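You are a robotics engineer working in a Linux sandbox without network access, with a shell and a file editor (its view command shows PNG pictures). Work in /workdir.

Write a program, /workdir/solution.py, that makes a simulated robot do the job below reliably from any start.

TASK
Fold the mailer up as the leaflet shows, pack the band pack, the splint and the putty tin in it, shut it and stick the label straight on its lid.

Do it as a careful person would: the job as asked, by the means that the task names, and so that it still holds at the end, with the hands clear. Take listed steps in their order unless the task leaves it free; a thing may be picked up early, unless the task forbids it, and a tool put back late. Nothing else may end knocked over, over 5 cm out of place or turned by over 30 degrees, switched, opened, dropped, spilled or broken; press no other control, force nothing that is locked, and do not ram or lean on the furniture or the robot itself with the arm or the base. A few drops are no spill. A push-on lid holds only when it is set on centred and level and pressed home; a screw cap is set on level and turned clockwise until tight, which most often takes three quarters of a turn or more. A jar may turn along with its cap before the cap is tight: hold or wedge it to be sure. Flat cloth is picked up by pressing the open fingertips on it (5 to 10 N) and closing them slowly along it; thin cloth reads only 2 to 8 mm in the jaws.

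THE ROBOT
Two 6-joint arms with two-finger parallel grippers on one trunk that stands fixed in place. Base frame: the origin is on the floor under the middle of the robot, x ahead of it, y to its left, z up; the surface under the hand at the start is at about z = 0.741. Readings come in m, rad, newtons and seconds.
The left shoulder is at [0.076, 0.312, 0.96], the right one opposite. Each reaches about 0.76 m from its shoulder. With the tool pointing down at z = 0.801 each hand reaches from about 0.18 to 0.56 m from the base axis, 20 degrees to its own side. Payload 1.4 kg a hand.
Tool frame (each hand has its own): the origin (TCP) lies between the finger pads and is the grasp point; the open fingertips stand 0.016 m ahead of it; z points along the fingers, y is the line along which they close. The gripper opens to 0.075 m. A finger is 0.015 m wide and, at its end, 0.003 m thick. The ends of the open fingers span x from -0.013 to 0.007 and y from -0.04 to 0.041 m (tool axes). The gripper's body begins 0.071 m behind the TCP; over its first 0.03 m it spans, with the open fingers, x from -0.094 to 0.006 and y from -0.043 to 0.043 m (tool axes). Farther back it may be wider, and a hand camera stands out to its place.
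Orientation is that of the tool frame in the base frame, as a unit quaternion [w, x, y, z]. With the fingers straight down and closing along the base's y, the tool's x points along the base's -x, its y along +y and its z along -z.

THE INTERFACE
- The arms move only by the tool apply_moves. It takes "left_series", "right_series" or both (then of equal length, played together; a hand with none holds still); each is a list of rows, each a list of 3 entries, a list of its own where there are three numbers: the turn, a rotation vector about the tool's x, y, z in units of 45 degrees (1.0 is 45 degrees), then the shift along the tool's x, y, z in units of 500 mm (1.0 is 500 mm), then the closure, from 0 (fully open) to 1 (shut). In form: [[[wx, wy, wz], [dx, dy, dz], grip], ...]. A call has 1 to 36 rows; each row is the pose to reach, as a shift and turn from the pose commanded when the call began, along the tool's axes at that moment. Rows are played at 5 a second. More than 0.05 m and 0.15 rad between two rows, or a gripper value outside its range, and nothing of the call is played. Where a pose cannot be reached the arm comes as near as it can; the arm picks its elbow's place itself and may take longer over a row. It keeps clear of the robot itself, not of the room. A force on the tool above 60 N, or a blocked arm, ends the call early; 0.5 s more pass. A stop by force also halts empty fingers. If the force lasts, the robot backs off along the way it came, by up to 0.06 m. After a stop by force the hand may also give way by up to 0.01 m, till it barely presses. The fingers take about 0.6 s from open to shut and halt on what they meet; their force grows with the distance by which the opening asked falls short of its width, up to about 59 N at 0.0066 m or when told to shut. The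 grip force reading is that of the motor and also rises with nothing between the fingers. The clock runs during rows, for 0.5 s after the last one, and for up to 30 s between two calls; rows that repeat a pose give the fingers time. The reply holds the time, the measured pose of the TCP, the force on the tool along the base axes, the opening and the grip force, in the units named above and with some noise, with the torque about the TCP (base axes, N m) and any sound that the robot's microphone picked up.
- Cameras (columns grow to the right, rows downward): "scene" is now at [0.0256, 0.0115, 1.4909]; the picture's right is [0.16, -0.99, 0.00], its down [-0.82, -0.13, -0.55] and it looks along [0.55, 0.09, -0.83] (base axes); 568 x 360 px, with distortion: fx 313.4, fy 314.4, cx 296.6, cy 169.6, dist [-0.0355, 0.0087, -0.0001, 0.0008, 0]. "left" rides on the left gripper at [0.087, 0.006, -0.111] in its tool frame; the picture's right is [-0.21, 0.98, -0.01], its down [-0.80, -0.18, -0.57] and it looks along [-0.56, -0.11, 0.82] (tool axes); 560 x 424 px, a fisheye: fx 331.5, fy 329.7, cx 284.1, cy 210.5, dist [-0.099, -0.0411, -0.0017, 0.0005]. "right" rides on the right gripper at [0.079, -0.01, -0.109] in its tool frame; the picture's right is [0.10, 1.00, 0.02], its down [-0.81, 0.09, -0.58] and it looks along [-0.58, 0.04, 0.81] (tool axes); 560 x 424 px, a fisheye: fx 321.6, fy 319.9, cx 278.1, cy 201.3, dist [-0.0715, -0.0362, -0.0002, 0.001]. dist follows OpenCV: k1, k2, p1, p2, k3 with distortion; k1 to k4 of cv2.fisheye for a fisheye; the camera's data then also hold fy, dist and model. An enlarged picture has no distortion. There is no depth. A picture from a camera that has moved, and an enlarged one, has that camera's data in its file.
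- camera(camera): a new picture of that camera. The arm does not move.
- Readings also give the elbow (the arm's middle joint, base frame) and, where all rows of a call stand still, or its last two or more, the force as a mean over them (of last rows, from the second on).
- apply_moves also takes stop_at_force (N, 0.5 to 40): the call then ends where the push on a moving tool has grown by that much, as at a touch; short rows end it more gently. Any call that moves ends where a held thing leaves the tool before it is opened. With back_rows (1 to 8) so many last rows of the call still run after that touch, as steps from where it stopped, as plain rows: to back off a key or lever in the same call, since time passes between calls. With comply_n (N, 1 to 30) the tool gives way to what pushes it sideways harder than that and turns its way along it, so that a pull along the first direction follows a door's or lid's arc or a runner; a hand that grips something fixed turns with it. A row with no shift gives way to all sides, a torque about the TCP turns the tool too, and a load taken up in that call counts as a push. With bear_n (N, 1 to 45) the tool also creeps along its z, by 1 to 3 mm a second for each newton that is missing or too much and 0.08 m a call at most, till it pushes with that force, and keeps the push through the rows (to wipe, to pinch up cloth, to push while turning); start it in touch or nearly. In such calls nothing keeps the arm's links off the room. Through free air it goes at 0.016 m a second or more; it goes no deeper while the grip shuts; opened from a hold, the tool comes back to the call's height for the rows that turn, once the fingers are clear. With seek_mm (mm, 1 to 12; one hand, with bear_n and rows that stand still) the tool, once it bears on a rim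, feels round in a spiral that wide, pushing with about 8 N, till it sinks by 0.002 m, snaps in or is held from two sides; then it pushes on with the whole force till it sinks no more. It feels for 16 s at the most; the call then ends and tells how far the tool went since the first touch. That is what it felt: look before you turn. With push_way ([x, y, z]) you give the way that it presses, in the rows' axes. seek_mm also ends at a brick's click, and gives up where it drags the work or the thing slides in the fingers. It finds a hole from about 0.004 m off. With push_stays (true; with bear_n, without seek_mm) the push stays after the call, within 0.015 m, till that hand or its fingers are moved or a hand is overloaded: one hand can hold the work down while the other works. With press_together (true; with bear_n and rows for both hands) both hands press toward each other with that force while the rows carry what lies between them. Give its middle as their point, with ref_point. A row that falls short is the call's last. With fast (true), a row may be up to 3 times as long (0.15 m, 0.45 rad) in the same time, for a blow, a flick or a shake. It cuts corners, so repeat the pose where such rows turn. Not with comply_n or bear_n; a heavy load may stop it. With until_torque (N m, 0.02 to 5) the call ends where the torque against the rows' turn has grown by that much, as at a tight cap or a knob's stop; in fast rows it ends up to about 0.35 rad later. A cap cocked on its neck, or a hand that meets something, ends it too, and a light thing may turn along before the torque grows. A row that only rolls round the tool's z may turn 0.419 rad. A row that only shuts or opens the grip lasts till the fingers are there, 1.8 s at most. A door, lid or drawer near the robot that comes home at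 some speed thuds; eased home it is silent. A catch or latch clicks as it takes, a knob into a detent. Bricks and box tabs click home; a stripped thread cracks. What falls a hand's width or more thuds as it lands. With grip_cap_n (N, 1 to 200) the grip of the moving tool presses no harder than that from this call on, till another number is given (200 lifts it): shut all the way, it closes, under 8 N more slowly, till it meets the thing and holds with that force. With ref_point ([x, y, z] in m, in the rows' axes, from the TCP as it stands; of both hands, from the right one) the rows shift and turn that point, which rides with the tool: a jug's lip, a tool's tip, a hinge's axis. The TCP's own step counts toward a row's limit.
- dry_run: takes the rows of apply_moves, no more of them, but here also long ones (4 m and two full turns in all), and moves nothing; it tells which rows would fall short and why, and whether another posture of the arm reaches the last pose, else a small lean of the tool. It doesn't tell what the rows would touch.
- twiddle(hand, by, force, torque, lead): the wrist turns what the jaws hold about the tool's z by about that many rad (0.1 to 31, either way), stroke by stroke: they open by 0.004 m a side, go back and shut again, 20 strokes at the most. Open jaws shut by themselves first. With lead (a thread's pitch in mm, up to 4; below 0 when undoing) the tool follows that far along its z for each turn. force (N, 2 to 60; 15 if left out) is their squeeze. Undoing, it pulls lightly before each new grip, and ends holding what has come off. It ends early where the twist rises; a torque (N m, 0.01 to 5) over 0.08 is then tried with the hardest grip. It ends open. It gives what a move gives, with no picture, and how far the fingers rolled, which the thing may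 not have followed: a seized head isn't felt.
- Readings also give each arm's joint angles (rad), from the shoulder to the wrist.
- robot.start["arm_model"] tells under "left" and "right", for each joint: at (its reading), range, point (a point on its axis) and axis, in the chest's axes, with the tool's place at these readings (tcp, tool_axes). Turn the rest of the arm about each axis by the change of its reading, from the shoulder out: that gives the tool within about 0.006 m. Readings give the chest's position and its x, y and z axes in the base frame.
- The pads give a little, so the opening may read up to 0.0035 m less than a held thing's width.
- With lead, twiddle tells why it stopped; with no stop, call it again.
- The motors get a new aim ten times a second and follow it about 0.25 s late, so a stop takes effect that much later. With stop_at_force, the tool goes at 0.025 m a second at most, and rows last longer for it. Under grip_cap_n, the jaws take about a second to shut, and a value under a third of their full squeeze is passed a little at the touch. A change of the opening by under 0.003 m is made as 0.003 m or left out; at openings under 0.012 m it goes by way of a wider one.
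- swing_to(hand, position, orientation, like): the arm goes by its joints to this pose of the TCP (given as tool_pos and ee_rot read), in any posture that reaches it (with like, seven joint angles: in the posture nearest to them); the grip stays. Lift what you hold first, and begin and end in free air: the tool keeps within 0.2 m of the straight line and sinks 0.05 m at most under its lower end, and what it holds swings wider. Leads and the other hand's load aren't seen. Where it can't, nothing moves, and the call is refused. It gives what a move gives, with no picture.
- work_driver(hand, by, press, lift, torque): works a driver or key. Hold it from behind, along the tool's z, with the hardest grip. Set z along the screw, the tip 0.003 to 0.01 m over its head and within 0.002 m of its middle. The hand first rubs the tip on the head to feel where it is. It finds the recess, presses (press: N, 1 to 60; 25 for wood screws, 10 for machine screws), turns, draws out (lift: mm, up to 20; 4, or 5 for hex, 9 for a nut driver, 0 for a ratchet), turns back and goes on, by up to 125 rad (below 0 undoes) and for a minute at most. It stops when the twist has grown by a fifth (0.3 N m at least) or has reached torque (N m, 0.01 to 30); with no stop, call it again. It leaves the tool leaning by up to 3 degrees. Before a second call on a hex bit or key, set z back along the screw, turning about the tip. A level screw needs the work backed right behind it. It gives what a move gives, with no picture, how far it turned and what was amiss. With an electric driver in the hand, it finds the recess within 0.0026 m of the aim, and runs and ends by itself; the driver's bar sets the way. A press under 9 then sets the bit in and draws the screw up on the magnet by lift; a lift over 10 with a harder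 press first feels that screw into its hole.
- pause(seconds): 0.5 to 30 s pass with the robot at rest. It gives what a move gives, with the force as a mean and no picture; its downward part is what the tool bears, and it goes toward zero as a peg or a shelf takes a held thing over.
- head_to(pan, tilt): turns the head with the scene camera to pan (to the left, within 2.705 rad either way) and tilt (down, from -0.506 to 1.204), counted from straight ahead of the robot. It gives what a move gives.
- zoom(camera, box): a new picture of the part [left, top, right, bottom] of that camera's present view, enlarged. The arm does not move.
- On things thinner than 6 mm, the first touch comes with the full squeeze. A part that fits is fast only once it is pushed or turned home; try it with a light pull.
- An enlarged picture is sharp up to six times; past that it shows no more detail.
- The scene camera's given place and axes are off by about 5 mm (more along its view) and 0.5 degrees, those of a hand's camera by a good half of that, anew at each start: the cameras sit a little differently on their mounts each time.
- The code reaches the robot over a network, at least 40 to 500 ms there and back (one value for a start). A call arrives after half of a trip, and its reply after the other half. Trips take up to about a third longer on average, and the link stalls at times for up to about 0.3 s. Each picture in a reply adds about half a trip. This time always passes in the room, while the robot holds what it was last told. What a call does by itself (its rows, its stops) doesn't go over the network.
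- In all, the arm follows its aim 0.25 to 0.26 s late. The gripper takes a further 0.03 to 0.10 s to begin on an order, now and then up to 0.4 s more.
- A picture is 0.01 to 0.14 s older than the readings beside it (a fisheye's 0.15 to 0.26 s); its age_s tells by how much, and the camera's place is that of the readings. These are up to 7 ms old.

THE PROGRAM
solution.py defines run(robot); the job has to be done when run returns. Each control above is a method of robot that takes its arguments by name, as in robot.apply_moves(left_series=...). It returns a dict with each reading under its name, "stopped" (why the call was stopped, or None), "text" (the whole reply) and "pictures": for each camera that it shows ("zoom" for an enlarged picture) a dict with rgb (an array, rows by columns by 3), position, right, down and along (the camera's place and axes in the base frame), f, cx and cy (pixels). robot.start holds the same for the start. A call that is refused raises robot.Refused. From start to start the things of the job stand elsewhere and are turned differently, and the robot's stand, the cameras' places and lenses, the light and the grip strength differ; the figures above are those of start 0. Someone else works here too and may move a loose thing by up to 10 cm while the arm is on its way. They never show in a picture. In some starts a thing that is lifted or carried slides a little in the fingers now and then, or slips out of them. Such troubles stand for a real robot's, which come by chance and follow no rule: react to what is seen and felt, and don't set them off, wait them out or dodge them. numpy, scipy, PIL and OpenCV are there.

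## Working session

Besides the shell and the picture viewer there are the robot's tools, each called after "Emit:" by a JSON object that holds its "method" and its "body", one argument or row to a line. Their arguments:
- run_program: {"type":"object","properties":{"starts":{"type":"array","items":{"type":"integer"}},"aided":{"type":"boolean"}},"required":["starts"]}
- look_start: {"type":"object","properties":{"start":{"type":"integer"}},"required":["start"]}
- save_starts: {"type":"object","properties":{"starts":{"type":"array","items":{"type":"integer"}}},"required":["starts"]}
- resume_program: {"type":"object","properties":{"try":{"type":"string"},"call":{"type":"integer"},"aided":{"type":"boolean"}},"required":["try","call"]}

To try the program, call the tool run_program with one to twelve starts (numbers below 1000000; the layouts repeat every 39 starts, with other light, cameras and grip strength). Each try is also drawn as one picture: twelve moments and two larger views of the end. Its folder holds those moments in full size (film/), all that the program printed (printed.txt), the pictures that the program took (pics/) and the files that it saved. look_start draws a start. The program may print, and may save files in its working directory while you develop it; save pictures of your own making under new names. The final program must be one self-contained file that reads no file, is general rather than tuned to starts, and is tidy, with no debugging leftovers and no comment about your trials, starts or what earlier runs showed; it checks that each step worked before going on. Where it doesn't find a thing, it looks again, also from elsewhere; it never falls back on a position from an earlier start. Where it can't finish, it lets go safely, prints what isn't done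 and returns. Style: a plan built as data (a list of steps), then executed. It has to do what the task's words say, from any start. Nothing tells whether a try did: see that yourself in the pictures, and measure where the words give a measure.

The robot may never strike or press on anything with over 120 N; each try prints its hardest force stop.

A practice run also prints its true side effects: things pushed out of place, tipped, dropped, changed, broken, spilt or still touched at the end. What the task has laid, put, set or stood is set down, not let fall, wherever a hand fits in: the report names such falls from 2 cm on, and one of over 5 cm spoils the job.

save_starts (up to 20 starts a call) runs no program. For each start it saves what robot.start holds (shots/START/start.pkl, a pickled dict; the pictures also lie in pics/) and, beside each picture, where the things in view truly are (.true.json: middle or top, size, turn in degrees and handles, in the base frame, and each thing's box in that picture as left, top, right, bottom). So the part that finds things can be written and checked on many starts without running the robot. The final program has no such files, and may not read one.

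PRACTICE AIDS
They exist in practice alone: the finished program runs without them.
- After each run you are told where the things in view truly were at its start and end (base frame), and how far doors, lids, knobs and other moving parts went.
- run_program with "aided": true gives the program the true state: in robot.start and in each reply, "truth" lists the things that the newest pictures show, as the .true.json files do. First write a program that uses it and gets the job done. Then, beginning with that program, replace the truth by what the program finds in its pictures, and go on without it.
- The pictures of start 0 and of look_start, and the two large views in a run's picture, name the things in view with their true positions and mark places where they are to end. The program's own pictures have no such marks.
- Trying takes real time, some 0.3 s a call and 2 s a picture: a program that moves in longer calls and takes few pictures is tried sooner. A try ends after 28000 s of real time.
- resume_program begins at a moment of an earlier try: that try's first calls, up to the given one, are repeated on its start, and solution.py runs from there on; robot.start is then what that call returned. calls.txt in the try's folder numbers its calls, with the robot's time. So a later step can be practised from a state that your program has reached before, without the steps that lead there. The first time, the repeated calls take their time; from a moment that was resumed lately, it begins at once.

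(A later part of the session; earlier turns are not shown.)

View /workdir/tmp/m.jpg

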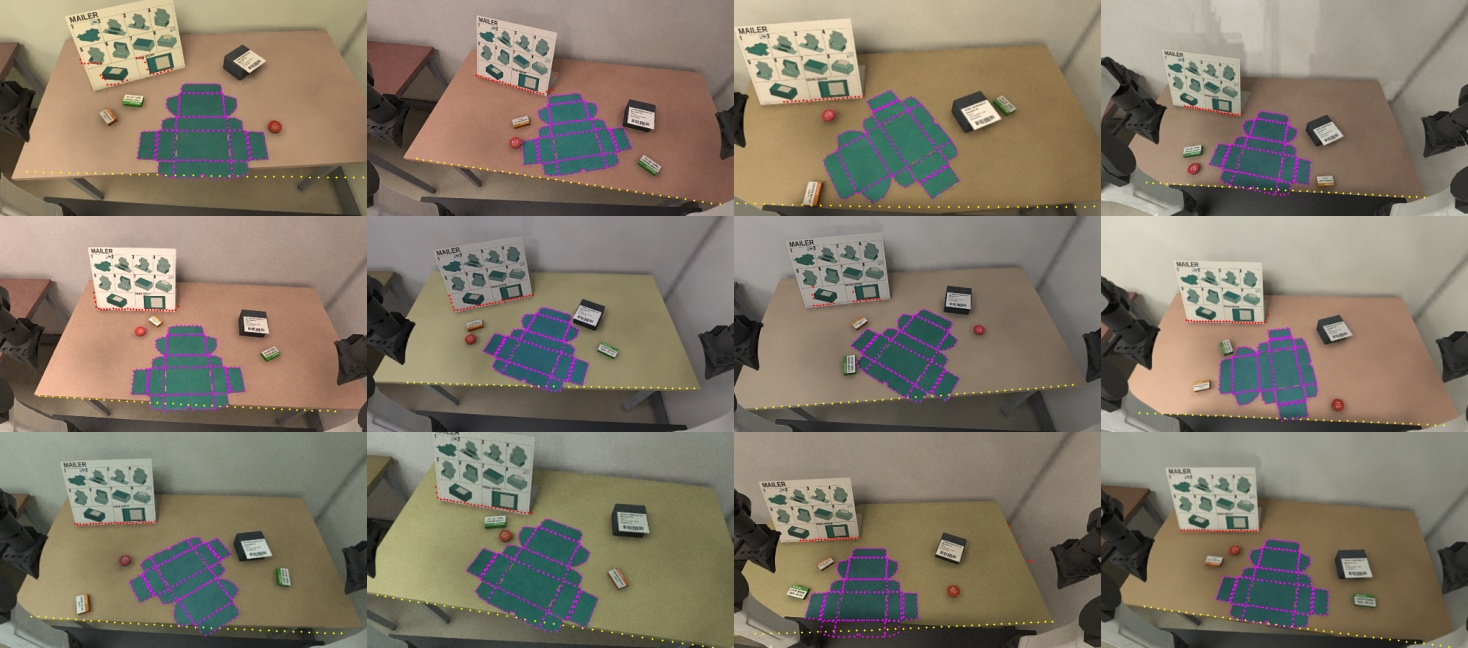

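```bash
cd /workdir && python3 - <<'EOF'
import sys,re;sys.path.insert(0,'/workdir/tools')
from ed import sub
s=open('src/survey.py').read();a=s.index('def near_edge');b=s.index('def standing_things')
s=s[:a]+'''def near_edge(view, height, table):
    """The table's near edge, as x at y = 0 and its slope."""
    ys, xs, slopes = np.linspace(-0.55, 0.55, 90), np.arange(0.14, 0.45, 0.003), np.arange(-0.3, 0.3, 0.01)
    scores = []
    for slope in slopes:
        off = hues(sample(view.rgb, view.project(np.stack(np.broadcast_arrays(xs[:, None] + slope * ys, ys, height), -1)))) - table
        before, beyond, farther = off[:-10], off[4:-6], off[10:]
        on_table = (np.linalg.norm(beyond / (0.12, 0.12, 0.4), axis=2) < 1) & (np.linalg.norm(beyond - farther, axis=2) < 0.08)
        scores.append(np.mean(on_table * np.minimum(np.linalg.norm(beyond - before, axis=2), 0.2), 1) * (0.1 + xs[2:-8]))
    k, j = np.unravel_index(np.argmax(scores), np.shape(scores))
    return xs[j + 2], slopes[k]


'''+s[b:];open('src/survey.py','w').write(s)
sub('look.py','bench.edge, bench.table_hue = near_edge(eyes.whole, bench.mailer), table_hue(eyes.whole, x[2])','bench.table_hue = table_hue(eyes.whole, x[2])\n    bench.edge = near_edge(eyes.whole, x[2], bench.table_hue)')
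EOF
sh b.sh; python3 tools/surv.py '109_*' 2>&1 | sed 's/ err.*edge//' | tr '\n' ';'; python3 - <<'EOF'
import sys,glob;sys.path.insert(0,'/workdir/tools')
from surv import *
im=cv2.imread('/workdir/tmp/m.jpg');cv2.imwrite('/workdir/tmp/m.jpg',np.vstack([im[k*216+140:k*216+216] for k in range(3)]))
print()
for d in sorted(glob.glob('/workdir/runs/109*')):
    st=int(d.split('start')[1]);f=Fake(st);v=View(load(sorted(glob.glob(d+'/pics/*scene.png'))[1]));H=hues(v.rgb)
    def patch(n,r):
        u=v.project(np.array(f.truth[n]['centre'])).astype(int);return H[u[1]-r:u[1]+r,u[0]-r:u[0]+r].reshape(-1,3)
    L=patch('label',10);L=np.median(L[L[:,2]>np.median(L[:,2])],0);T=patch('putty tin',10);T=T[np.argsort(-T[:,0])[:40]].mean(0);B=patch('band pack',16);B=B[np.argsort(B[:,0])[:20]].mean(0)
    print(st,L*100,'tin',T[:2]*100,(T-L)[:2]*100,'band',B[:2]*100,(B-L)[:2]*100,'table',(table_hue(v,.74)-L)*100)
EOF
```

```text
0 0.305 -0.10;10 0.272 0.09;13 0.212 -0.06;18 0.179 0.00;2 0.266 -0.01;22 0.305 -0.03;25 0.302 -0.12;27 0.197 0.00;31 0.233 -0.02;35 0.254 0.11;36 0.275 0.12;7 0.230 0.06;
0 [9 16 534] tin [101 27] [93 11] band [-59 93] [-67 77] table [12 8 -36]
10 [9 4 532] tin [92 3] [84 -1] band [-48 75] [-57 71] table [22 13 -46]
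13 [6 12 546] tin [97 -3] [90 -15] band [-42 87] [-49 75] table [11 25 -67]
18 [1 6 528] tin [101 -7] [100 -12] band [-44 54] [-45 48] table [17 12 -56]
2 [10 8 538] tin [103 8] [93 -1] band [-48 89] [-57 81] table [17 11 -36]
22 [2 0 523] tin [104 -2] [102 -2] band [-40 59] [-42 59] table [4 25 -38]
25 [1 2 513] tin [104 -11] [103 -13] band [-62 9] [-64 6] table [11 12 -32]
27 [2 5 524] tin [106 21] [104 16] band [-44 21] [-46 16] table [21 13 -28]
31 [-5 5 529] tin [70 -3] [75 -9] band [-57 79] [-52 74] table [15 25 -52]
35 [-5 7 514] tin [70 38] [74 30] band [-54 76] [-50 68] table [7 26 -31]
36 [6 12 517] tin [93 44] [87 32] band [-44 85] [-50 73] table [6 26 -45]
7 [-0 8 519] tin [93 35] [93 26] band [-40 64] [-40 56] table [18 24 -55]
```

View /workdir/tmp/m.jpg

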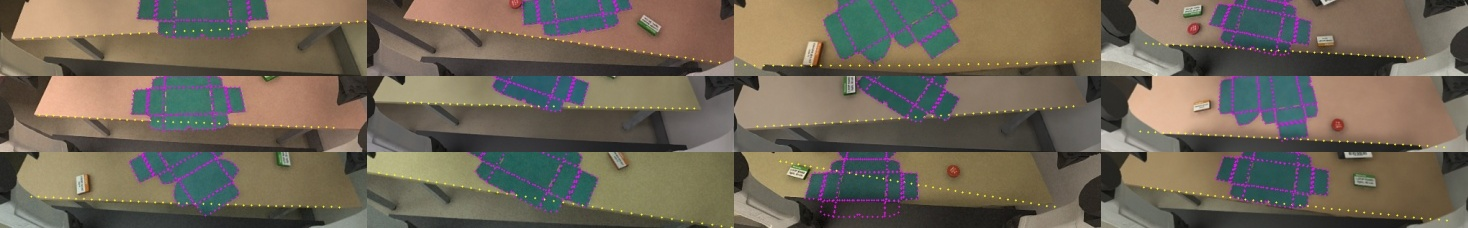

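```bash
cd /workdir && python3 - <<'EOF'
import sys,glob;sys.path.insert(0,'/workdir/tools')
from ed import sub
sub('survey.py','(0.12, 0.12, 0.4)','(0.14, 0.14, 0.8)','axis=2) < 0.08)','axis=2) < 0.12)')
from surv import *
rows=[[],[],[]]
for d in sorted(glob.glob('/workdir/runs/109*')):
    st=int(d.split('start')[1]);f=Fake(st);p=load(sorted(glob.glob(d+'/pics/*scene.png'))[1]);v=View(p)
    for k,n in enumerate(ITEMS):
        u=v.project(np.array(f.truth[n]['centre'])).astype(int);rows[k].append(cv2.resize(p['rgb'][u[1]-20:u[1]+20,u[0]-22:u[0]+22,::-1],(110,100),interpolation=cv2.INTER_CUBIC))
Z=np.hstack([cv2.resize(cv2.imread(f),(330,250)) for f in sorted(glob.glob('/workdir/runs/110*/pics/*zoom.png'))[1:5]])
cv2.imwrite('/workdir/tmp/m2.jpg',np.vstack([np.hstack(r) for r in rows]+[Z]))
EOF
sh b.sh; python3 tools/surv.py '109_*' 2>&1 | sed 's/ err.*edge//' | tr '\n' ';'
```

```text
0 0.305 -0.10;10 0.272 0.09;13 0.212 -0.06;18 0.182 0.01;2 0.263 -0.01;22 0.305 -0.03;25 0.302 -0.13;27 0.197 0.00;31 0.233 -0.02;35 0.254 0.11;36 0.182 -0.05;7 0.227 0.07;
```

View /workdir/tmp/m2.jpg

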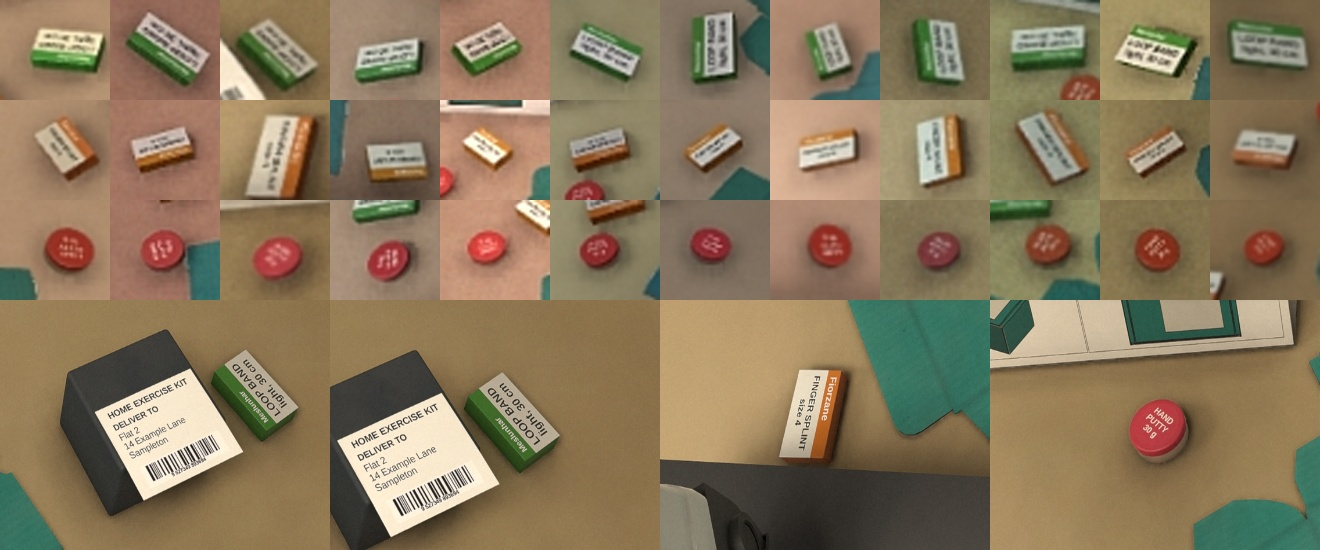

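```bash
cd /workdir && cat > src/slide.py <<'EOF'


# ---------------------------------------------------------------- putting the mailer where the hands can work

@dataclass
class Stand:
    """Where the mailer should lie for a step. Spots are (x, y, radius) in its frame, in mm."""

    ahead: float  # of the robot
    bare: tuple = ()  # spots where the fingers need the bare table
    hidden: tuple = ()  # spots where nothing to be packed should be left
    rehearsed: bool = True


# Pairs of inner corners of the flat blank (mm), between which two hands can wedge it.
NOTCHES = np.array([[(s * x, y) for x, y in pair] for s in (1, -1)
                    for pair in (((157, 62), (-157, -62)), ((88, 241), (-157, -62)))])


def carried_along(bench, stop, frames, **more):
    """The same stop with the mailer at each of these poses."""
    return [replace(stop, poses=step @ stop.poses, force=step[:3, :3] @ stop.force, without=tuple(PANELS)[1:], **more)
            for step in inverse(bench.mailer) @ frames]


def wedging(bench, notch, frames):
    """Stops that set shut fingertips on the table in an inner corner of the blank and push into it all along a way."""
    corner, signs = np.append(notch, 0), np.append(np.sign(notch), 0)
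    like = both(near(1, signs, 55, True), near(2, -EZ, 55))

    def stop(off, high=0, push=0.0, press=0.0):
        return touch(corner + off * signs + high * EZ, EZ, like, turns=TURNS[TURNS[:, :, 2] @ unit(signs) > -0.25],
                     force=-push * signs * (0.8, 0.6, 0) - press * EZ, speed=0.06)

    way = carried_along(bench, stop(7, 0, 3.2, 2.7), frames)
    for later, step in zip(way[1:], np.diff(apply(inverse(bench.mailer) @ frames, corner * MM), axis=0)):
        later.force = later.force + step / max(np.linalg.norm(step), 0.01)
    return ([stop(17, 25), stop(17), stop(17, 0, 0, 3)] + way
            + [carried_along(bench, last, frames[-1:])[0] for last in (stop(7, 0, 3.2, 1.2), stop(11, 0, 0, 1), stop(17, 25))])


def slide(bench, frames):
    """Slides the flat blank along a way between the fingertips of both hands, as far as they can go with it."""
    for count in range(min(len(frames), 8), 1, -1):
        found = []
        for pair in NOTCHES:
            notches = pair[np.argsort(-pair @ frames[count // 2][1, :2])]
            if bench.inland(apply(frames[:count], np.pad(pair + 17 * np.sign(pair), ((0, 0), (0, 1))) * MM)).min() < 0.01:
                continue
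            with contextlib.suppress(Trouble):
                strokes = [bench.plan(hand, wedging(bench, notch, frames[:count])) for hand, notch in zip(HANDS, notches)]
                room = bench.room("left", other=(bench.pushed(strokes[1]), 1))
                if room.from_robot(np.array(bench.pushed(strokes[0])), 1).min() > 0:
                    found.append(strokes)
        if found:
            strokes = min(found, key=lambda strokes: sum(stroke.cost for stroke in strokes))
            bench.play(*[bench.begin(stroke) for stroke in strokes])
            bench.mailer = frames[count - 1]
            return
    raise Trouble("the hands cannot get at the blank's corners")


def drag(bench, frames):
    """Takes the mailer along a way by its standing front wall."""
    hand = nearer_hands(frames[len(frames) // 2])[0]
    grasp = astride("front", SIDE[hand] * 20, -96, bench.angles, [bench.angles["front"]], 90 + SIDE[hand] * np.arange(-10, 41, 10))
    stroke = bench.plan(hand, [replace(grasp, closure=closure_for(44))] + carried_along(bench, grasp, frames[1:], speed=0.05))
    bench.clamp(hand, stroke.poses[0], 0)
    del bench.holds[hand]
    bench.play(stroke[1:])
    bench.home_in(hand, stroke.poses[-1], 3 * MM)
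    bench.holds[hand] = stroke.poses[-1], np.zeros(3)
    bench.shift(frames[-1])


def outline_of(bench):
    places = folded(bench.angles)
    return np.vstack([apply(places[name], along_outline(panel[3], 0.03)[0]) for name, panel in PANELS.items()])


def from_fixtures(bench):
    return distances(bench.things["feeder"], bench.things["leaflet"])


def best_place(bench, stand, action, content):
    """The pose of the mailer nearest to a stand's at which an action can be planned; content favours the present one."""
    here = np.array([*bench.mailer[:2, 3], yaw_of(bench.mailer)])
    scales = np.array([0.025, 0.06, 8 * DEG])
    wanted = np.array([stand.ahead, 0.04, -90 * DEG]) + scales * bench.whim[0] * 2
    offsets = np.stack(np.meshgrid(np.arange(-3, 6, 0.25), np.arange(-2, 4.5, 0.25), np.arange(-3, 3.1, 0.5)), -1).reshape(-1, 3)
    offsets = np.vstack([wrap(here - wanted) / scales, offsets])
    x, y, yaw = (wanted + offsets * scales).T
    places = pose(rot(np.outer(yaw, EZ)), np.column_stack(np.broadcast_arrays(x, y, bench.mailer[2, 3])))
    far = from_fixtures(bench)
    spare = np.minimum(far[cells(apply(places, outline_of(bench)))].min(1) - 0.015,
                       bench.inland(apply(places, PANELS["floor"][3])).min(1))
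    for spot in np.array(stand.bare) * MM:
        points = apply(places, spot * (1, 1, 0))
        spare = np.minimum.reduce([spare, far[cells(points)] - spot[2], bench.inland(points) - 0.012])
    costs = np.where(spare > 0.008, np.sum(offsets ** 2, 1), np.inf)
    costs[0] = np.sum(offsets[0] ** 2) if spare[0] > 0 else np.inf
    ranks = np.sqrt(costs)
    ranks[0] -= content
    for _ in range(30):
        k = np.argmin(ranks)
        if np.isfinite(ranks[k]) and (not stand.rehearsed or bench.rehearse(action, places[k])):
            return places[k] if k else bench.mailer
        ranks[np.linalg.norm(offsets - offsets[k], axis=1) < 0.9] = np.inf
    raise Trouble("there is no place for the mailer where the hands have room")


def frames_through(bench, stations, counts):
    """Poses of the mailer along stations (x and y of its hub, its yaw), with so many steps between each two."""
    legs = [stations[..., k, None, :] + np.diff(stations, axis=-2)[..., k, None, :] * np.arange(1, count + 1)[:, None] / count
            for k, count in enumerate(counts) if count]
    x, y, yaw = np.moveaxis(np.concatenate([stations[..., :1, :], *legs], -2), -1, 0)
    return pose(rot(yaw[..., None] * EZ), np.stack(np.broadcast_arrays(x, y, bench.mailer[2, 3]), -1)) @ pose(None, -HUB)


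def way_to(bench, goal):
    """Poses that take the mailer to a goal on the table, clear of the fixtures and past few loose things."""
    start, end = (np.append(apply(T, HUB)[:2], yaw_of(T)) for T in (bench.mailer, goal))
    turn = wrap(end[2] - start[2])
    end[2] = start[2] + turn
    vias = [start[:2], end[:2], *GRID[75:145:7, 160:280:8, :2].reshape(-1, 2)]
    stations = np.array([[start, end, end, end]] + [[start, (*via, start[2] + a * turn), (*via, start[2] + b * turn), end]
                                                    for via in vias for a, b in ((0, 1), (0.5, 0.5), (0, 0), (1, 1))])
    legs = np.linalg.norm(np.diff(stations, axis=1) * (1, 1, 0.17), axis=2)
    frames = frames_through(bench, stations, (6, 10, 6))
    swept = cells(apply(frames.reshape(-1, 4, 4), outline_of(bench)).reshape(len(frames), -1, 3))
    gaps = from_fixtures(bench)[swept].min(1)
    costs = legs.sum(1) + 0.01 * (legs > 0).sum(1) + 20 * np.maximum(0, min(0.025, gaps.max()) - gaps)
    costs += 20 * np.maximum(0, 0.09 - bench.inland(stations).min(1))
    costs += sum(0.1 * (distances(bench.things[name])[swept].min(1) < 0.012) for name in loose_items(bench))
    k = np.argmin(costs)
    return frames_through(bench, stations[k], np.ceil(legs[k] / 0.04 - 0.01).astype(int))


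def spot_points(place, spots, scale=1.0):
    rings = np.vstack([share * rim_of((2, 2, 0), True)[0][::4] for share in (0.3, 0.65, 1)])
    return [apply(place, ((x, y, 0) + scale * radius * rings) * MM) for x, y, radius in spots]


def bring_to(bench, attempt, stand, action):
    """Moves the mailer to the best place for an action, after taking loose things out of its way."""
    for round_ in range(14):
        glance_at_items(bench)
        frames = way_to(bench, best_place(bench, stand, action, 0.7 + 0.1 * round_))
        needed = spot_points(frames[-1], stand.bare, 0.6 + 0.25 * attempt) + spot_points(frames[-1], stand.hidden)
        if len(frames) > 1:
            needed += [apply(blend(A, B, np.array([0.5, 1])), outline_of(bench)).reshape(-1, 3) for A, B in zip(frames, frames[1:])]
        from_needed, from_card = distances(*needed), distances(apply(bench.mailer, outline_of(bench)))
        in_the_way = [name for name in loose_items(bench) if from_needed[cells(bench.things[name])].min()
                      < min(0.012, from_card[cells(bench.things[name])].min())]
        if in_the_way:
            set_aside(bench, min(in_the_way, key=lambda name: bench.items[name].place[0, 3]), frames[-1], needed)
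        elif len(frames) > 1:
            (drag if bench.angles["front"] > 60 else slide)(bench, frames)
        else:
            return
        bench.step_back()
        find_mailer(bench)
EOF
python3 - <<'EOF'
import sys,re;sys.path.insert(0,'/workdir/tools')
from ed import sub
def cut(f,a,b,new):
    s=open('src/'+f).read();i=s.index(a);j=s.index(b,i) if b else len(s);open('src/'+f,'w').write(s[:i]+new+s[j:])
open('tools/ed.py','a').write('''def cut(f,a,b,new):
    f='/workdir/'+(f if '/' in f else 'src/'+f);s=open(f).read();i=s.index(a);j=s.index(b,i) if b else len(s);open(f,'w').write(s[:i]+new+s[j:])
''')
cut('survey.py','# About how large','TIN =','''# About how large the things are (mm); the range of their print's hue (degrees, see hues) and its least strength.
ITEMS = {"band pack": ((81, 48, 18.5), (105, 143, 0.5)), "splint": ((71, 42, 18), (30, 78, 0.68)),
         "putty tin": ((52, 52, 19), (-25, 42, 0.6))}
''')
cut('survey.py','    wanted = np.array(ITEMS','def near_edge','''    (low, high, least), angle = ITEMS[name][1], np.arctan2(hue[..., 1], hue[..., 0]) / DEG
    return (angle > low) & (angle < high) & (np.hypot(hue[..., 0], hue[..., 1]) > least)


''')
cut('survey.py','def spot_item','def fit_item','''def spot_item(view, name, height):
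    """About where a thing may lie. The tin is coloured all over; the cartons only have a stripe."""
    points = view.on_plane(np.moveaxis(np.indices(view.size), 0, -1).swapaxes(0, 1), height + 0.015)
    near_by = (np.hypot(points[..., 0], points[..., 1]) < 0.95) & (points[..., 0] > 0.15) & (np.abs(points[..., 1]) < 0.65)
    for part in blobs(closed(print_of(name, hues(view.rgb)) & near_by, 5), 8):
        spot = points[part].mean(0)
        pixel = math.dist(spot, view.pose[:3, 3]) / view.focal[0]
        width = 2 * pixel * cv2.distanceTransform(binary_fill_holes(part).astype(np.uint8), cv2.DIST_L2, 5).max()
        if 1e-4 < part.sum() * pixel ** 2 < 5e-3 and (width > 0.034) == (name == TIN):
            yield spot


''')
sub('survey.py','if other != name], 0)] = 0','if other != name], 0) & ~own] = 0\n    if name == TIN:\n        marked = binary_fill_holes(own)',
 '    points[turned_away, 2] = size[2]\n','    points[:, 2] = size[2] * np.where(turned_away, 1, 0.6 * round_)\n',
 '((1, 2, 0), -0.1)):','((1, 2, 0), -0.1))[:1 if name == TIN else 3]:',
 '(np.abs(GRID[..., 1]) < 0.6)','(np.abs(GRID[..., 1]) < 0.55)',
 '    feet = GRID[mask.argmax(0)[columns], columns]\n','    feet = GRID[minimum_filter1d(mask.argmax(0)[columns], 5), columns]\n')
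sub('core.py','import binary_fill_holes','import binary_fill_holes, minimum_filter1d','import math\n','import copy\nimport math\n')
cut('look.py','def find_item','def find_label','''def item_near(bench, name, spot):
    """Measures a thing if it shows in a close view of a spot; else gives None."""
    height = bench.mailer[2, 3]
    for _ in range(2):
        view = bench.eyes.close_up(spot, 0.13, 0.1)
        spot = next(spot_item(view, name, height), None)
        if spot is None:
            break
        if view.inside(view.project(spot), 100):
            on_card = panel_at(apply(inverse(bench.mailer), spot)) == 0
            if item := fit_item(view, name, spot, height + CARD * on_card, bench.table_hue):
                bench.put(name, item)
            return item
    return None


def find_item(bench, name):
    eyes, height = bench.eyes, bench.mailer[2, 3]

    def spots():
        if name in bench.items:
            yield bench.items[name].place[:3, 3]
        yield from spot_item(eyes.overview(), name, height)
        for y in (0.33, -0.33):
            yield from spot_item(eyes.close_up(np.array([0.45, y, height]), 0.37, 0.3), name, height)

    eyes.search(name, lambda: next(filter(None, (item_near(bench, name, spot) for spot in spots())), None))


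def glance_at_items(bench):
    for name in loose_items(bench):
        with contextlib.suppress(Trouble):
            find_item(bench, name)


''')
sub('look.py','    bench.mailer, bench.seen = eyes.search("mailer", find)\n','    mailer, bench.seen = eyes.search("mailer", find)\n    bench.shift(mailer)\n')
sub('sight.py','''        mask = self.silhouette(self.places(x)) > 0
''','''        mask = self.silhouette(self.places(x)) > 0
        mask[mask] = self.view.on_plane(2 * np.argwhere(mask)[:, ::-1], self.height)[:, 0] > IN_SIGHT
''','class MailerFit:','class MailerFit:','PLAN_OF_BLANK = np.full','IN_SIGHT = 0.2  # the robot\'s chest hides what is nearer than this\nPLAN_OF_BLANK = np.full')
sub('look.py','[:, 0] > 0.23]','[:, 0] > IN_SIGHT]')
sub('work.py','    def locked_creases(self):','''    def put(self, name, item):
        self.items[name], self.things[name] = item, box_points(item.place, item.size)

    def shift(self, mailer):
        """Takes note of a new pose of the mailer, and of what is packed in it."""
        for name in self.achieved & set(ITEMS):
            self.put(name, replace(self.items[name], place=mailer @ inverse(self.mailer) @ self.items[name].place))
        self.mailer = mailer

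    def rehearse(self, action, mailer):
        """Whether an action gets as far as its first move, with the mailer at a pose and the loose things away."""
        def halt(*_):
            raise StopIteration

        trial = copy.copy(self)
        trial.mailer, trial.travel = mailer, halt
        trial.things = {name: cloud for name, cloud in self.things.items() if name not in ITEMS}
        try:
            action(trial, 0)
        except Trouble:
            return False
        except StopIteration:
            pass
        return True

    def locked_creases(self):''')
cut('pack.py','def is_packed','def nearer_hands','''def loose_items(bench):
    return [name for name in ITEMS if name not in bench.achieved]


def free_spots(bench, name, mailer, needed):
    """Places in easy reach where a thing is out of the way of the work on a mailer at this pose."""
    place = bench.items[name].place
    shoulder = ARM_BASE[nearer_hands(place)[0]]
    taken = [cloud for other, cloud in bench.things.items() if other != name]
    taken += [apply(bench.mailer @ T, PANEL_POINTS[panel]) for panel, T in folded(bench.angles).items() if panel]
    room, reach = distances(*taken, *needed), np.linalg.norm((GRID - shoulder)[..., :2], axis=2)
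    from_work = distances(box_points(mailer @ pose(None, HUB), (0.56, 0.4, 0.01)))
    liking = np.minimum(room, 0.11) + 0.5 * np.minimum(from_work, 0.12) - 0.3 * np.abs(reach - 0.36)
    liking -= 0.05 * np.linalg.norm((GRID - place[:3, 3])[..., :2], axis=2)
    liking[(room < 0.06) | (bench.inland(GRID) < 0.07) | (GRID[..., 0] < 0.28) | (np.abs(GRID[..., 1]) > 0.55)] = -np.inf
    for _ in range(3):
        spot = GRID.reshape(-1, 3)[liking.argmax()]
        if np.isfinite(liking.max()):
            yield turned(inverse(bench.mailer) @ level(*spot[:2], bench.mailer[2, 3], 0), 0, -30, 30, -60, 60, 90)
        liking[np.linalg.norm(GRID - spot, axis=2) < 0.06] = -np.inf


''')
sub('pack.py','other not in (name, TIN) and is_packed(bench, other)','other not in (name, TIN) and other in bench.achieved')
cut('pack.py','def carry(','','''def carry(bench, name, stroke):
    """Plays a carrying stroke, feeling by the jaws' opening whether the thing is still between them."""
    hand, rig, arm, item = stroke.hand, bench.rig, bench.arms[stroke.hand], bench.items[name]

    def feel():
        if abs(arm.opening - item.size[1]) > 9 * MM:
            raise Trouble(f"the {name} is not between the fingers")

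    def set_down(first):
        bench.play(held[first:first + 1])
        rig.grip(hand, stroke.stops[6].closure, grip_cap_n=200)
        arm.load = 0.0

    held = Stroke(hand, [replace(stop, closure=1) for stop in stroke.stops], stroke.poses)
    bench.play(bench.begin(stroke)[:1])
    bench.home_in(hand, stroke.poses[1], 1.5 * MM)
    if np.linalg.norm(bench.short_of(stroke[:2])) > 7 * MM:
        raise Trouble(f"the fingers do not get down beside the {name}")
    rig.grip(hand, 1, grip_cap_n=10)
    feel()
    bench.play(held[2:3])
    feel()
    arm.load = 0.04
    del bench.things[name]
    bench.play(bench.begin(held[3:5]))
    bench.put(name, replace(item, place=stroke.poses[5] @ inverse(stroke.poses[1]) @ item.place))
    feel()
    bench.home_in(hand, stroke.poses[4])
    stroke.poses[5:] = pose(None, apply(arm.aim, TIP) - apply(stroke.poses[4], TIP)) @ stroke.poses[5:]
    set_down(5)
    bench.play(stroke[7:])


def hook(bench, name):
    hand = nearer_hands(bench.items[name].place)[0]
    bench.play(bench.begin(bench.plan(hand, hooking(bench, name, hand))))


def set_aside(bench, name, mailer, needed=()):
    """Lays a thing on a free spot; if it is out of the hands' reach, draws it nearer."""
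    for places in free_spots(bench, name, mailer, needed):
        if stroke := plan_carrying(bench, name, [places], 28, 40):
            return carry(bench, name, stroke)
    return hook(bench, name)


def pack(bench, attempt, name):
    if not is_inside(bench, name):
        stroke = plan_carrying(bench, name, seats(bench, name), 7, 92)
        if not stroke:
            return set_aside(bench, name, bench.mailer)
        carry(bench, name, stroke)
        bench.step_back()
        find_mailer(bench)
        find_item(bench, name)
    if is_inside(bench, name):
        bench.achieved.add(name)
    return None
''')
sub('pack.py','def loose_items','''def is_inside(bench, name):
    x, y, _ = (inverse(bench.mailer) @ bench.items[name].place)[:3, 3]
    return abs(x) < 0.08 and abs(y) < 0.04


def loose_items''','def carrying(bench, name, places, spare):','def carrying(bench, name, places, spare, high):','take a thing up, set','lift a thing so high, set',
 'width, 95),','width, high),','width, 90, swing','width, high, swing','choices, spare=7):','choices, spare, high):','places, spare) for','places, spare, high) for',
 '''    def set_down(first):
        bench.play(held[first:first + 1])
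        rig.grip(hand, stroke.stops[6].closure, grip_cap_n=200)
        arm.load = 0.0

''','','    set_down(5)\n','    bench.play(held[5:6])\n    rig.grip(hand, stroke.stops[6].closure, grip_cap_n=200)\n    arm.load = 0.0\n')
cut('plan.py','PLAN = [','def perform','''FLAT = Stand(0.4, ((26, -135, 40), (-32, -135, 40)))
BY_THE_WING = Stand(0.385, ((-165, 192, 50), (-225, 185, 55), (-270, 175, 50)), ((-70, 240, 120), (70, 240, 120)))
OPEN = Stand(0.395)
BY_THE_SIDE = {hand: Stand(0.41, ((SIDE[hand] * 255, 0, 70),)) for hand in HANDS}
TRAY = Stand(0.41)

PLAN = [
    Step("find the things", survey, achieved("survey")),
    *[Step(f"gauge the {hand} hand", partial(calibrate, hand=hand), achieved(f"{hand} hand")) for hand in HANDS],
    Step("prise up the front wall", prise_front, crease("front"), 10, 8, FLAT),
    Step("raise the front wall", raise_front, crease("front"), 79, 60, OPEN),
    Step("prise up the lid", prise_wing, crease("left wing", "back"), 9, 7, BY_THE_WING),
    Step("lift the lid", lift_back, crease("back"), 40, 35, BY_THE_WING),
    Step("raise the back wall", raise_back, crease("back"), 78, 60, OPEN),
    *[Step(f"turn in the {ear}", partial(fold_ear, ear=ear), crease(ear), 65, 45, OPEN)
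      for ear in ("left back ear", "left front ear", "right back ear", "right front ear")],
    *[step for hand in HANDS for step in (
        Step(f"prise up the {hand} side", partial(prise_side, hand=hand), crease(*side_panels(hand)[:3]), 10, 8, BY_THE_SIDE[hand]),
        Step(f"raise the {hand} side", partial(raise_side, hand=hand), crease(f"{hand} outer"), 30, 25, BY_THE_SIDE[hand]))],
    Step("roll the left side over", partial(roll_side, hand="left"), crease("left top", "left inner"), 75, 0, TRAY),
    *[Step(f"lock the {hand} side", partial(roll_side, hand=hand, presses=(12, 18, 23, 28, 10, 22, 32, 40)),
           achieved(f"{hand} side"), stand=TRAY, tries=7) for hand in HANDS],
    *[Step(f"pack the {name}", partial(pack, name=name), achieved(name), stand=replace(TRAY, rehearsed=False), tries=9)
      for name in ITEMS],
    Step("bend the lid's wings", bend_wings, lambda bench: min(bench.angles[f"{hand} wing"] for hand in HANDS), 38, 25, TRAY),
    Step("fold the tuck flap", fold_tuck, crease("tuck"), 85, 65, TRAY),
    *[Step(f"fold the {hand} wing", partial(fold_wing, hand=hand), crease(f"{hand} wing"), 90, 75, TRAY) for hand in HANDS],
    Step("shut the lid", shut_lid, crease("lid"), 86, 84, TRAY),
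    Step("stick the label on", stick_label, achieved("label"), stand=TRAY),
]


''')
sub('plan.py','bring_to(bench, step.stand, attempt)','bring_to(bench, attempt, step.stand, step.action)')
open('src/label.py','a').write('    bench.achieved.add("label")\n')
sub('exp/dev.py',"re.search('slide|carrying',e.where)","re.search('slide|carrying|rehearse',callers(12))",'CAL=[]\n','''CAL=[]
for _n in ('slide','drag'):
    @wrapped(None,_n)
    def _(old,b,frames,n=_n):
        old(b,frames);log(f"  {n.upper()} {len(frames)} to {pstr(frames[-1])}, got to {pstr(b.mailer)}")
for _n in ('carry','hook'):
    @wrapped(None,_n)
    def _(old,b,name,*a,n=_n):
        s=pstr(b.items[name].place);old(b,name,*a);log(f"  {n.upper()} {name} {s} to {pstr(b.items[name].place)}")
@wrapped(Bench,'rehearse')
def _(old,b,action,mailer):
    def act(*a):
        try: action(*a)
        except Trouble as e: log('   not at',pstr(mailer),e.args[0][4:],'hold'*('hold' in e.where));raise
    return old(b,act,mailer)
''','''    old(b,n);i,t=b.items[n],TRUTH.get(n);log(''','''    was=b.items.get(n)
    try: old(b,n)
    except Trouble: log('  ITEM',n,'NOT FOUND');raise
    i,t=b.items[n],TRUTH.get(n)
    if not was or gap(was.place,i.place)[0]>.003 or 'pack' in callers(2): log(''')
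EOF
cat > tools/stubs.py <<'EOF'
_carry=S.carry
def carry(b,n,st):
    f.width=b.items[n].size[1]
    try: _carry(b,n,st)
    finally: f.width=0
    p=b.items[n].place;b.items[n].place=S.level(*p[:2,3],b.mailer[2,3],S.yaw_of(p))
S.carry=carry
_hook=S.hook
def hook(b,n):
    _hook(b,n);p=b.items[n].place;d=S.unit((S.ARM_BASE[S.nearer_hands(p)[0]]-p[:3,3])*(1,1,0));b.items[n].place=S.level(*(p[:3,3]+.035*d),np.arctan2(d[1],d[0])+.4)
S.hook=hook
_roll=S.Bench.play
def play(b,*st,**k):
    _roll(b,*st,**k)
    if np.any(st[0].stops[-1].at==S.PALM) and len(st[0].stops)==1: b.rig.heard+='click'
S.Bench.play=play
S.state=lambda *a:0
EOF
sh b.sh; python3 - <<'EOF'
import sys,glob;sys.path.insert(0,'/workdir/tools')
from surv import *
E,L={},{}
for st in range(39):
    f=Fake(st);g=sorted(glob.glob(f'/workdir/runs/109_start{st}/pics/*scene.png'));v=View(load(g[1]) if g else f.start['pictures']['scene']);T=f.truth;m=T['mailer'];h=m['foot_top_z'][0]
    miss=[n for n in ('label',*ITEMS) if n not in T]
    if miss: print(st,miss)
    E[st]=near_edge(v,h,table_hue(v,h));lf=standing_things(v,h,[apply(level(*m['centre'],m['yaw']*DEG),RIM)]+[box_points(level(*T[n]['centre'][:2],h,T[n]['yaw']*DEG),T[n]['size']) for n in ITEMS if n in T])
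    lf=lf[(lf[:,1]>.1)&(lf[:,0]>.56)]
    if not g and len(lf): lf[:,0]=np.median(lf[:,0]);lf=lf[lf[:,1]>.2]
    L[st]=lf;print(st,'%.2f'%E[st][0],lf[:,0].min().round(2) if len(lf) else '-',end='; ')
pickle.dump((E,L),open('/workdir/tools/edges.pkl','wb'))
EOF
time python3 tools/fake.py 12 2>&1 | grep -v SEEN | cut -c1-200 | tail -50
```

```text
0 0.31 0.68; 1 0.25 0.62; 2 0.27 0.76; 3 0.26 0.63; 4 0.24 0.63; 5 0.18 0.58; 6 0.27 0.68; 7 0.23 0.69; 8 0.19 0.6; 9 0.24 0.57; 10 0.28 0.73; 11 0.24 0.58; 12 0.29 0.67; 13 0.21 0.58; 14 0.20 0.62; 15 0.18 0.68; 16 0.20 0.6; 17 0.22 0.7; 18 0.17 0.56; 19 0.18 0.61; 20 0.22 0.64; 21 0.26 0.62; 22 0.31 0.71; 23 0.34 0.59; 24 0.27 0.72; 25 0.31 0.73; 26 0.28 0.7; 27 0.20 0.68; 28 0.24 0.71; 29 0.20 0.79; 30 0.21 0.59; 31 0.23 0.7; 32 0.26 0.73; 33 0.27 0.8; 34 0.31 0.82; 35 0.26 0.72; 36 0.18 0.58; 37 0.20 0.66; 38 0.20 0.59; STEP [0s #0] find the things (0) cpu 1
STEP [5s #6] gauge the left hand (0) cpu 1
STEP [46s #27] gauge the right hand (0) cpu 1
STEP [82s #48] prise up the front wall (0) cpu 1
^^^^^^^^^^^^^^^^^^^^
  File "/workdir/solution.py", line 2475, in _new
    def _new(*a,**k): return f(old,*a,**k)
                             ~^^^^^^^^^^^^
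  File "/workdir/solution.py", line 2535, in _
    log(f"STEP [{NOW[0]:.0f}s #{NOW[1]}] {step.what} ({attempt}) cpu {time.process_time():.0f}");old(b,step,attempt)
                                                                                                 ~~~^^^^^^^^^^^^^^^^
  File "/workdir/solution.py", line 2421, in perform
    bring_to(bench, attempt, step.stand, step.action)
    ~~~~~~~~^^^^^^^^^^^^^^^^^^^^^^^^^^^^^^^^^^^^^^^^^
  File "/workdir/solution.py", line 2191, in bring_to
    frames = way_to(bench, best_place(bench, stand, action, 0.7 + 0.1 * round_))
  File "/workdir/solution.py", line 2172, in way_to
    frames = frames_through(bench, stations, (6, 10, 6))
  File "/workdir/solution.py", line 2160, in frames_through
    return pose(rot(yaw[..., None] * EZ), np.stack(np.broadcast_arrays(x, y, bench.mailer[2, 3]), -1)) @ pose(None, -HUB)
                ~~~^^^^^^^^^^^^^^^^^^^^^
  File "/workdir/solution.py", line 39, in rot
    return cv2.Rodrigues(vector)[0] if vector.ndim == 1 else Rotation.from_rotvec(vector).as_matrix()
                                                             ~~~~~~~~~~~~~~~~~~~~^^^^^^^^
  File "scipy/spatial/transform/_rotation.pyx", line 1280, in scipy.spatial.transform._rotation.Rotation.from_rotvec
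ValueError: Expected `rot_vec` to have shape (3,) or (N, 3), got (609, 23, 3)

END [82s #48] real 1 cpu 2
PRINT Not done: find the things; gauge the left hand; gauge the right hand; prise up the front wall; raise the front wall; prise up the lid; lift the lid; raise the back wall; turn in the left back ea

real	0m1.522s
user	0m1.899s
sys	0m0.290s
```

```bash
cd /workdir && sed -n 36,72p src/core.py | grep -v '^$'
```

```text
def rot(vector):
    vector = np.array(vector, float)
    return cv2.Rodrigues(vector)[0] if vector.ndim == 1 else Rotation.from_rotvec(vector).as_matrix()
def rotvec(matrix):
    return Rotation.from_matrix(np.array(matrix)).as_rotvec()
def pose(turn=None, place=(0, 0, 0)):
    turn, place = np.eye(3) if turn is None else turn, np.asarray(place, float)
    T = np.zeros(np.broadcast_shapes(turn.shape[:-2], place.shape[:-1]) + (4, 4))
    T[..., :3, :3], T[..., :3, 3], T[..., 3, 3] = turn, place, 1
    return T
def level(x, y, z, yaw):
    return pose(rot(EZ * yaw), (x, y, z))
def yaw_of(T):
    return math.atan2(T[1, 0], T[0, 0])
def inverse(T):
    back = np.swapaxes(T[..., :3, :3], -1, -2)
    return pose(back, -(back @ T[..., :3, 3:])[..., 0])
def apply(T, points):
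    """Points taken through a pose; a stack of poses gives a stack of point sets."""
    points = np.asarray(points, float)
    shift = T[..., None, :3, 3] if T.ndim > 2 and points.ndim > 1 else T[..., :3, 3]
    return points @ np.swapaxes(T[..., :3, :3], -1, -2) + shift
```

```bash
cd /workdir && python3 - <<'EOF'
import sys,re;sys.path.insert(0,'/workdir/tools')
from ed import *
sub('core.py','    return pose(rot(EZ * yaw), (x, y, z))\n','''    T = pose(None, np.stack(np.broadcast_arrays(x, y, z), -1))
    T[..., 0, 0], T[..., 0, 1], T[..., 1, 0], T[..., 1, 1] = np.cos(yaw), -np.sin(yaw), np.sin(yaw), np.cos(yaw)
    return T
''')
sub('slide.py','pose(rot(yaw[..., None] * EZ), np.stack(np.broadcast_arrays(x, y, bench.mailer[2, 3]), -1))','level(x, y, bench.mailer[2, 3], yaw)',
'pose(rot(np.outer(yaw, EZ)), np.column_stack(np.broadcast_arrays(x, y, bench.mailer[2, 3])))','level(x, y, bench.mailer[2, 3], yaw)')
sub('exp/dev.py',"log(traceback.format_exc()[-1500:]);return plan","log('CRASH',*[l.strip()[:170] for l in traceback.format_exc().split('\\n') if l.strip() and l.strip()[0] not in '~^'][-5:]);return []")
sub('exp/dev.py',"log('CRASH',*[l.strip()[:170] for","log('CRASH',*['\\n  '+l.strip()[:170] for")
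EOF
cat > f.sh <<'EOF'
# kinematic stand-in on some layouts, two at a time; logs in tmp/f<start>/log.txt
cd /workdir; echo "$@" | tr ' ' '\n' | OMP_NUM_THREADS=1 OPENBLAS_NUM_THREADS=1 xargs -P2 -I{} sh -c 'D=/workdir/tmp/f{} timeout 500 python3 tools/fake.py {} > tmp/f{}.out 2>&1'
EOF
sh b.sh; time sh f.sh 12 25; for s in 12 25; do grep -v SEEN tmp/f$s.out | grep -vE "STEP.*\(0\)" | cut -c1-200 | head -30; done
```

```text
  SLIDE 5 to [382 55 734] -90, got to [382 55 734] -90
  CARRY band pack [473 -230 734] -16 to [416 -360 734] -0
  DRAG 2 to [410 40 734] -90, got to [410 40 734] -90
  CARRY band pack [416 -360 734] -0 to [415 93 743] 0
  CARRY splint [573 466 734] 74 to [415 -17 742] 8
  CARRY putty tin [482 424 734] 27 to [418 35 737] 0
STEP [807s #306] fold the tuck flap (1) cpu 32
END [1003s #381] real 37 cpu 37
PRINT Done.

  CARRY band pack [415 291 740] 13 to [372 480 740] -0
  SLIDE 4 to [456 70 740] -94, got to [456 70 740] -94
  SLIDE 3 to [395 40 740] -90, got to [395 40 740] -90
  CARRY splint [636 293 740] -41 to [520 444 740] -0
  CARRY band pack [372 480 740] -0 to [400 -13 749] -0
  CARRY splint [520 444 740] -0 to [400 97 748] -0
  CARRY putty tin [621 -255 740] 63 to [403 44 743] 60
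STEP [823s #317] fold the tuck flap (1) cpu 35
END [1022s #392] real 41 cpu 40
PRINT Done.

real	0m41.257s
user	1m6.605s
sys	0m10.938s
```

```bash
cd /workdir && cp solution.py tmp/solution_f.py && sed -i "s/^import solution as S/import importlib;S=importlib.import_module(os.environ.get('S','solution'))/" tools/fake.py && sed -i "s#sys.path.insert(0,'/workdir')#sys.path[:0]=['/workdir','/workdir/tmp']#" tools/fake.py && sed -i 's#^cd /workdir; echo#cd /workdir; cp solution.py tmp/solution_f.py; export S=solution_f; echo#' f.sh && (nohup sh f.sh 18 13 31 36 27 7 2 35 0 23 38 26 10 22 34 1 3 4 5 6 8 9 11 14 15 16 17 19 20 21 24 28 29 30 32 33 37 >/dev/null 2>&1 &)
```

```text
(no output)
```

Emit:
{"method": "run_program", "body": {
  "starts": [25],
  "aided": true
}}

```text
start 25: the program ran to its end; ended at 678 s after 321 calls; force stops 0; side effects: kit band broken; picture: runs/111_start25/film.png
truly, at the start (base frame, m): mailer middle [0.447, 0.078, 0.742], turned -120.0 degrees; band pack middle [0.415, 0.291, 0.749], turned 13.0 degrees; mailer inside top [0.451, 0.076, 0.743], turned -120.0 degrees; splint middle [0.636, 0.293, 0.748], turned -41.0 degrees; putty tin middle [0.621, -0.255, 0.749], turned 63.0 degrees; label middle [0.739, -0.16, 0.815], turned -96.0 degrees; mailer left front ear middle [0.43, 0.234, 0.742], turned to -0.0 degrees (shut 90.0, open 0.0); mailer right inner wall middle [0.347, -0.099, 0.742], turned to 0.0 degrees (shut 90.0, open 0.0); mailer right wall top middle [0.364, -0.07, 0.742], turned to 0.0 degrees (shut 90.0, open 0.0)
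truly, at the end (base frame, m): mailer middle [0.411, -0.15, 0.746], turned -77.0 degrees; band pack middle [0.365, 0.478, 0.749], turned 0.0 degrees; mailer inside top [0.415, -0.149, 0.747], turned -77.0 degrees; splint middle [0.511, 0.454, 0.748], turned 0.0 degrees; putty tin middle [0.621, -0.255, 0.749], turned 63.0 degrees; label middle [0.739, -0.16, 0.815], turned -96.0 degrees; mailer right front ear middle [0.374, -0.288, 0.78], turned to -8.8 degrees (shut 90.0, open 0.0); mailer right inner wall middle [0.458, -0.348, 0.754], turned to 0.6 degrees (shut 90.0, open 0.0); mailer right wall top middle [0.45, -0.315, 0.752], turned to 1.1 degrees (shut 90.0, open 0.0); mailer right outer wall middle [0.442, -0.281, 0.75], turned to 0.2 degrees (shut 90.0, open 0.0); mailer front wall middle [0.348, -0.164, 0.777], turned to 85.0 degrees (shut 90.0, open 0.0); mailer right back ear middle [0.53, -0.252, 0.753], turned to 0.8 degrees (shut 90.0, open 0.0)
truly, parts that move: mailer left front ear turns from 90 (shut) to 0 (open) degrees: -0 at the start, -20.2 to 0.9 on the way, -8.5 at the end; mailer right inner wall turns from 90 (shut) to 0 (open) degrees: 0 at the start, 0 to 0.6 on the way, 0.6 at the end; mailer right wall top turns from 90 (shut) to 0 (open) degrees: 0 at the start, 0 to 1.1 on the way, 1.1 at the end; mailer left inner wall turns from 90 (shut) to 0 (open) degrees: 0 at the start, -0.1 to 0.1 on the way, 0.1 at the end; mailer front wall turns from 90 (shut) to 0 (open) degrees: 0 at the start, 0 to 143.6 on the way, 85 at the end; mailer left wall top turns from 90 (shut) to 0 (open) degrees: 0 at the start, -0.1 to 0.1 on the way, 0.1 at the end; mailer left outer wall turns from 90 (shut) to 0 (open) degrees: 0 at the start, -0.1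 to 0.4 on the way, -0.1 at the end; mailer left back ear turns from 90 (shut) to 0 (open) degrees: 0 at the start, -0.1 to 0.4 on the way, 0.2 at the end
```

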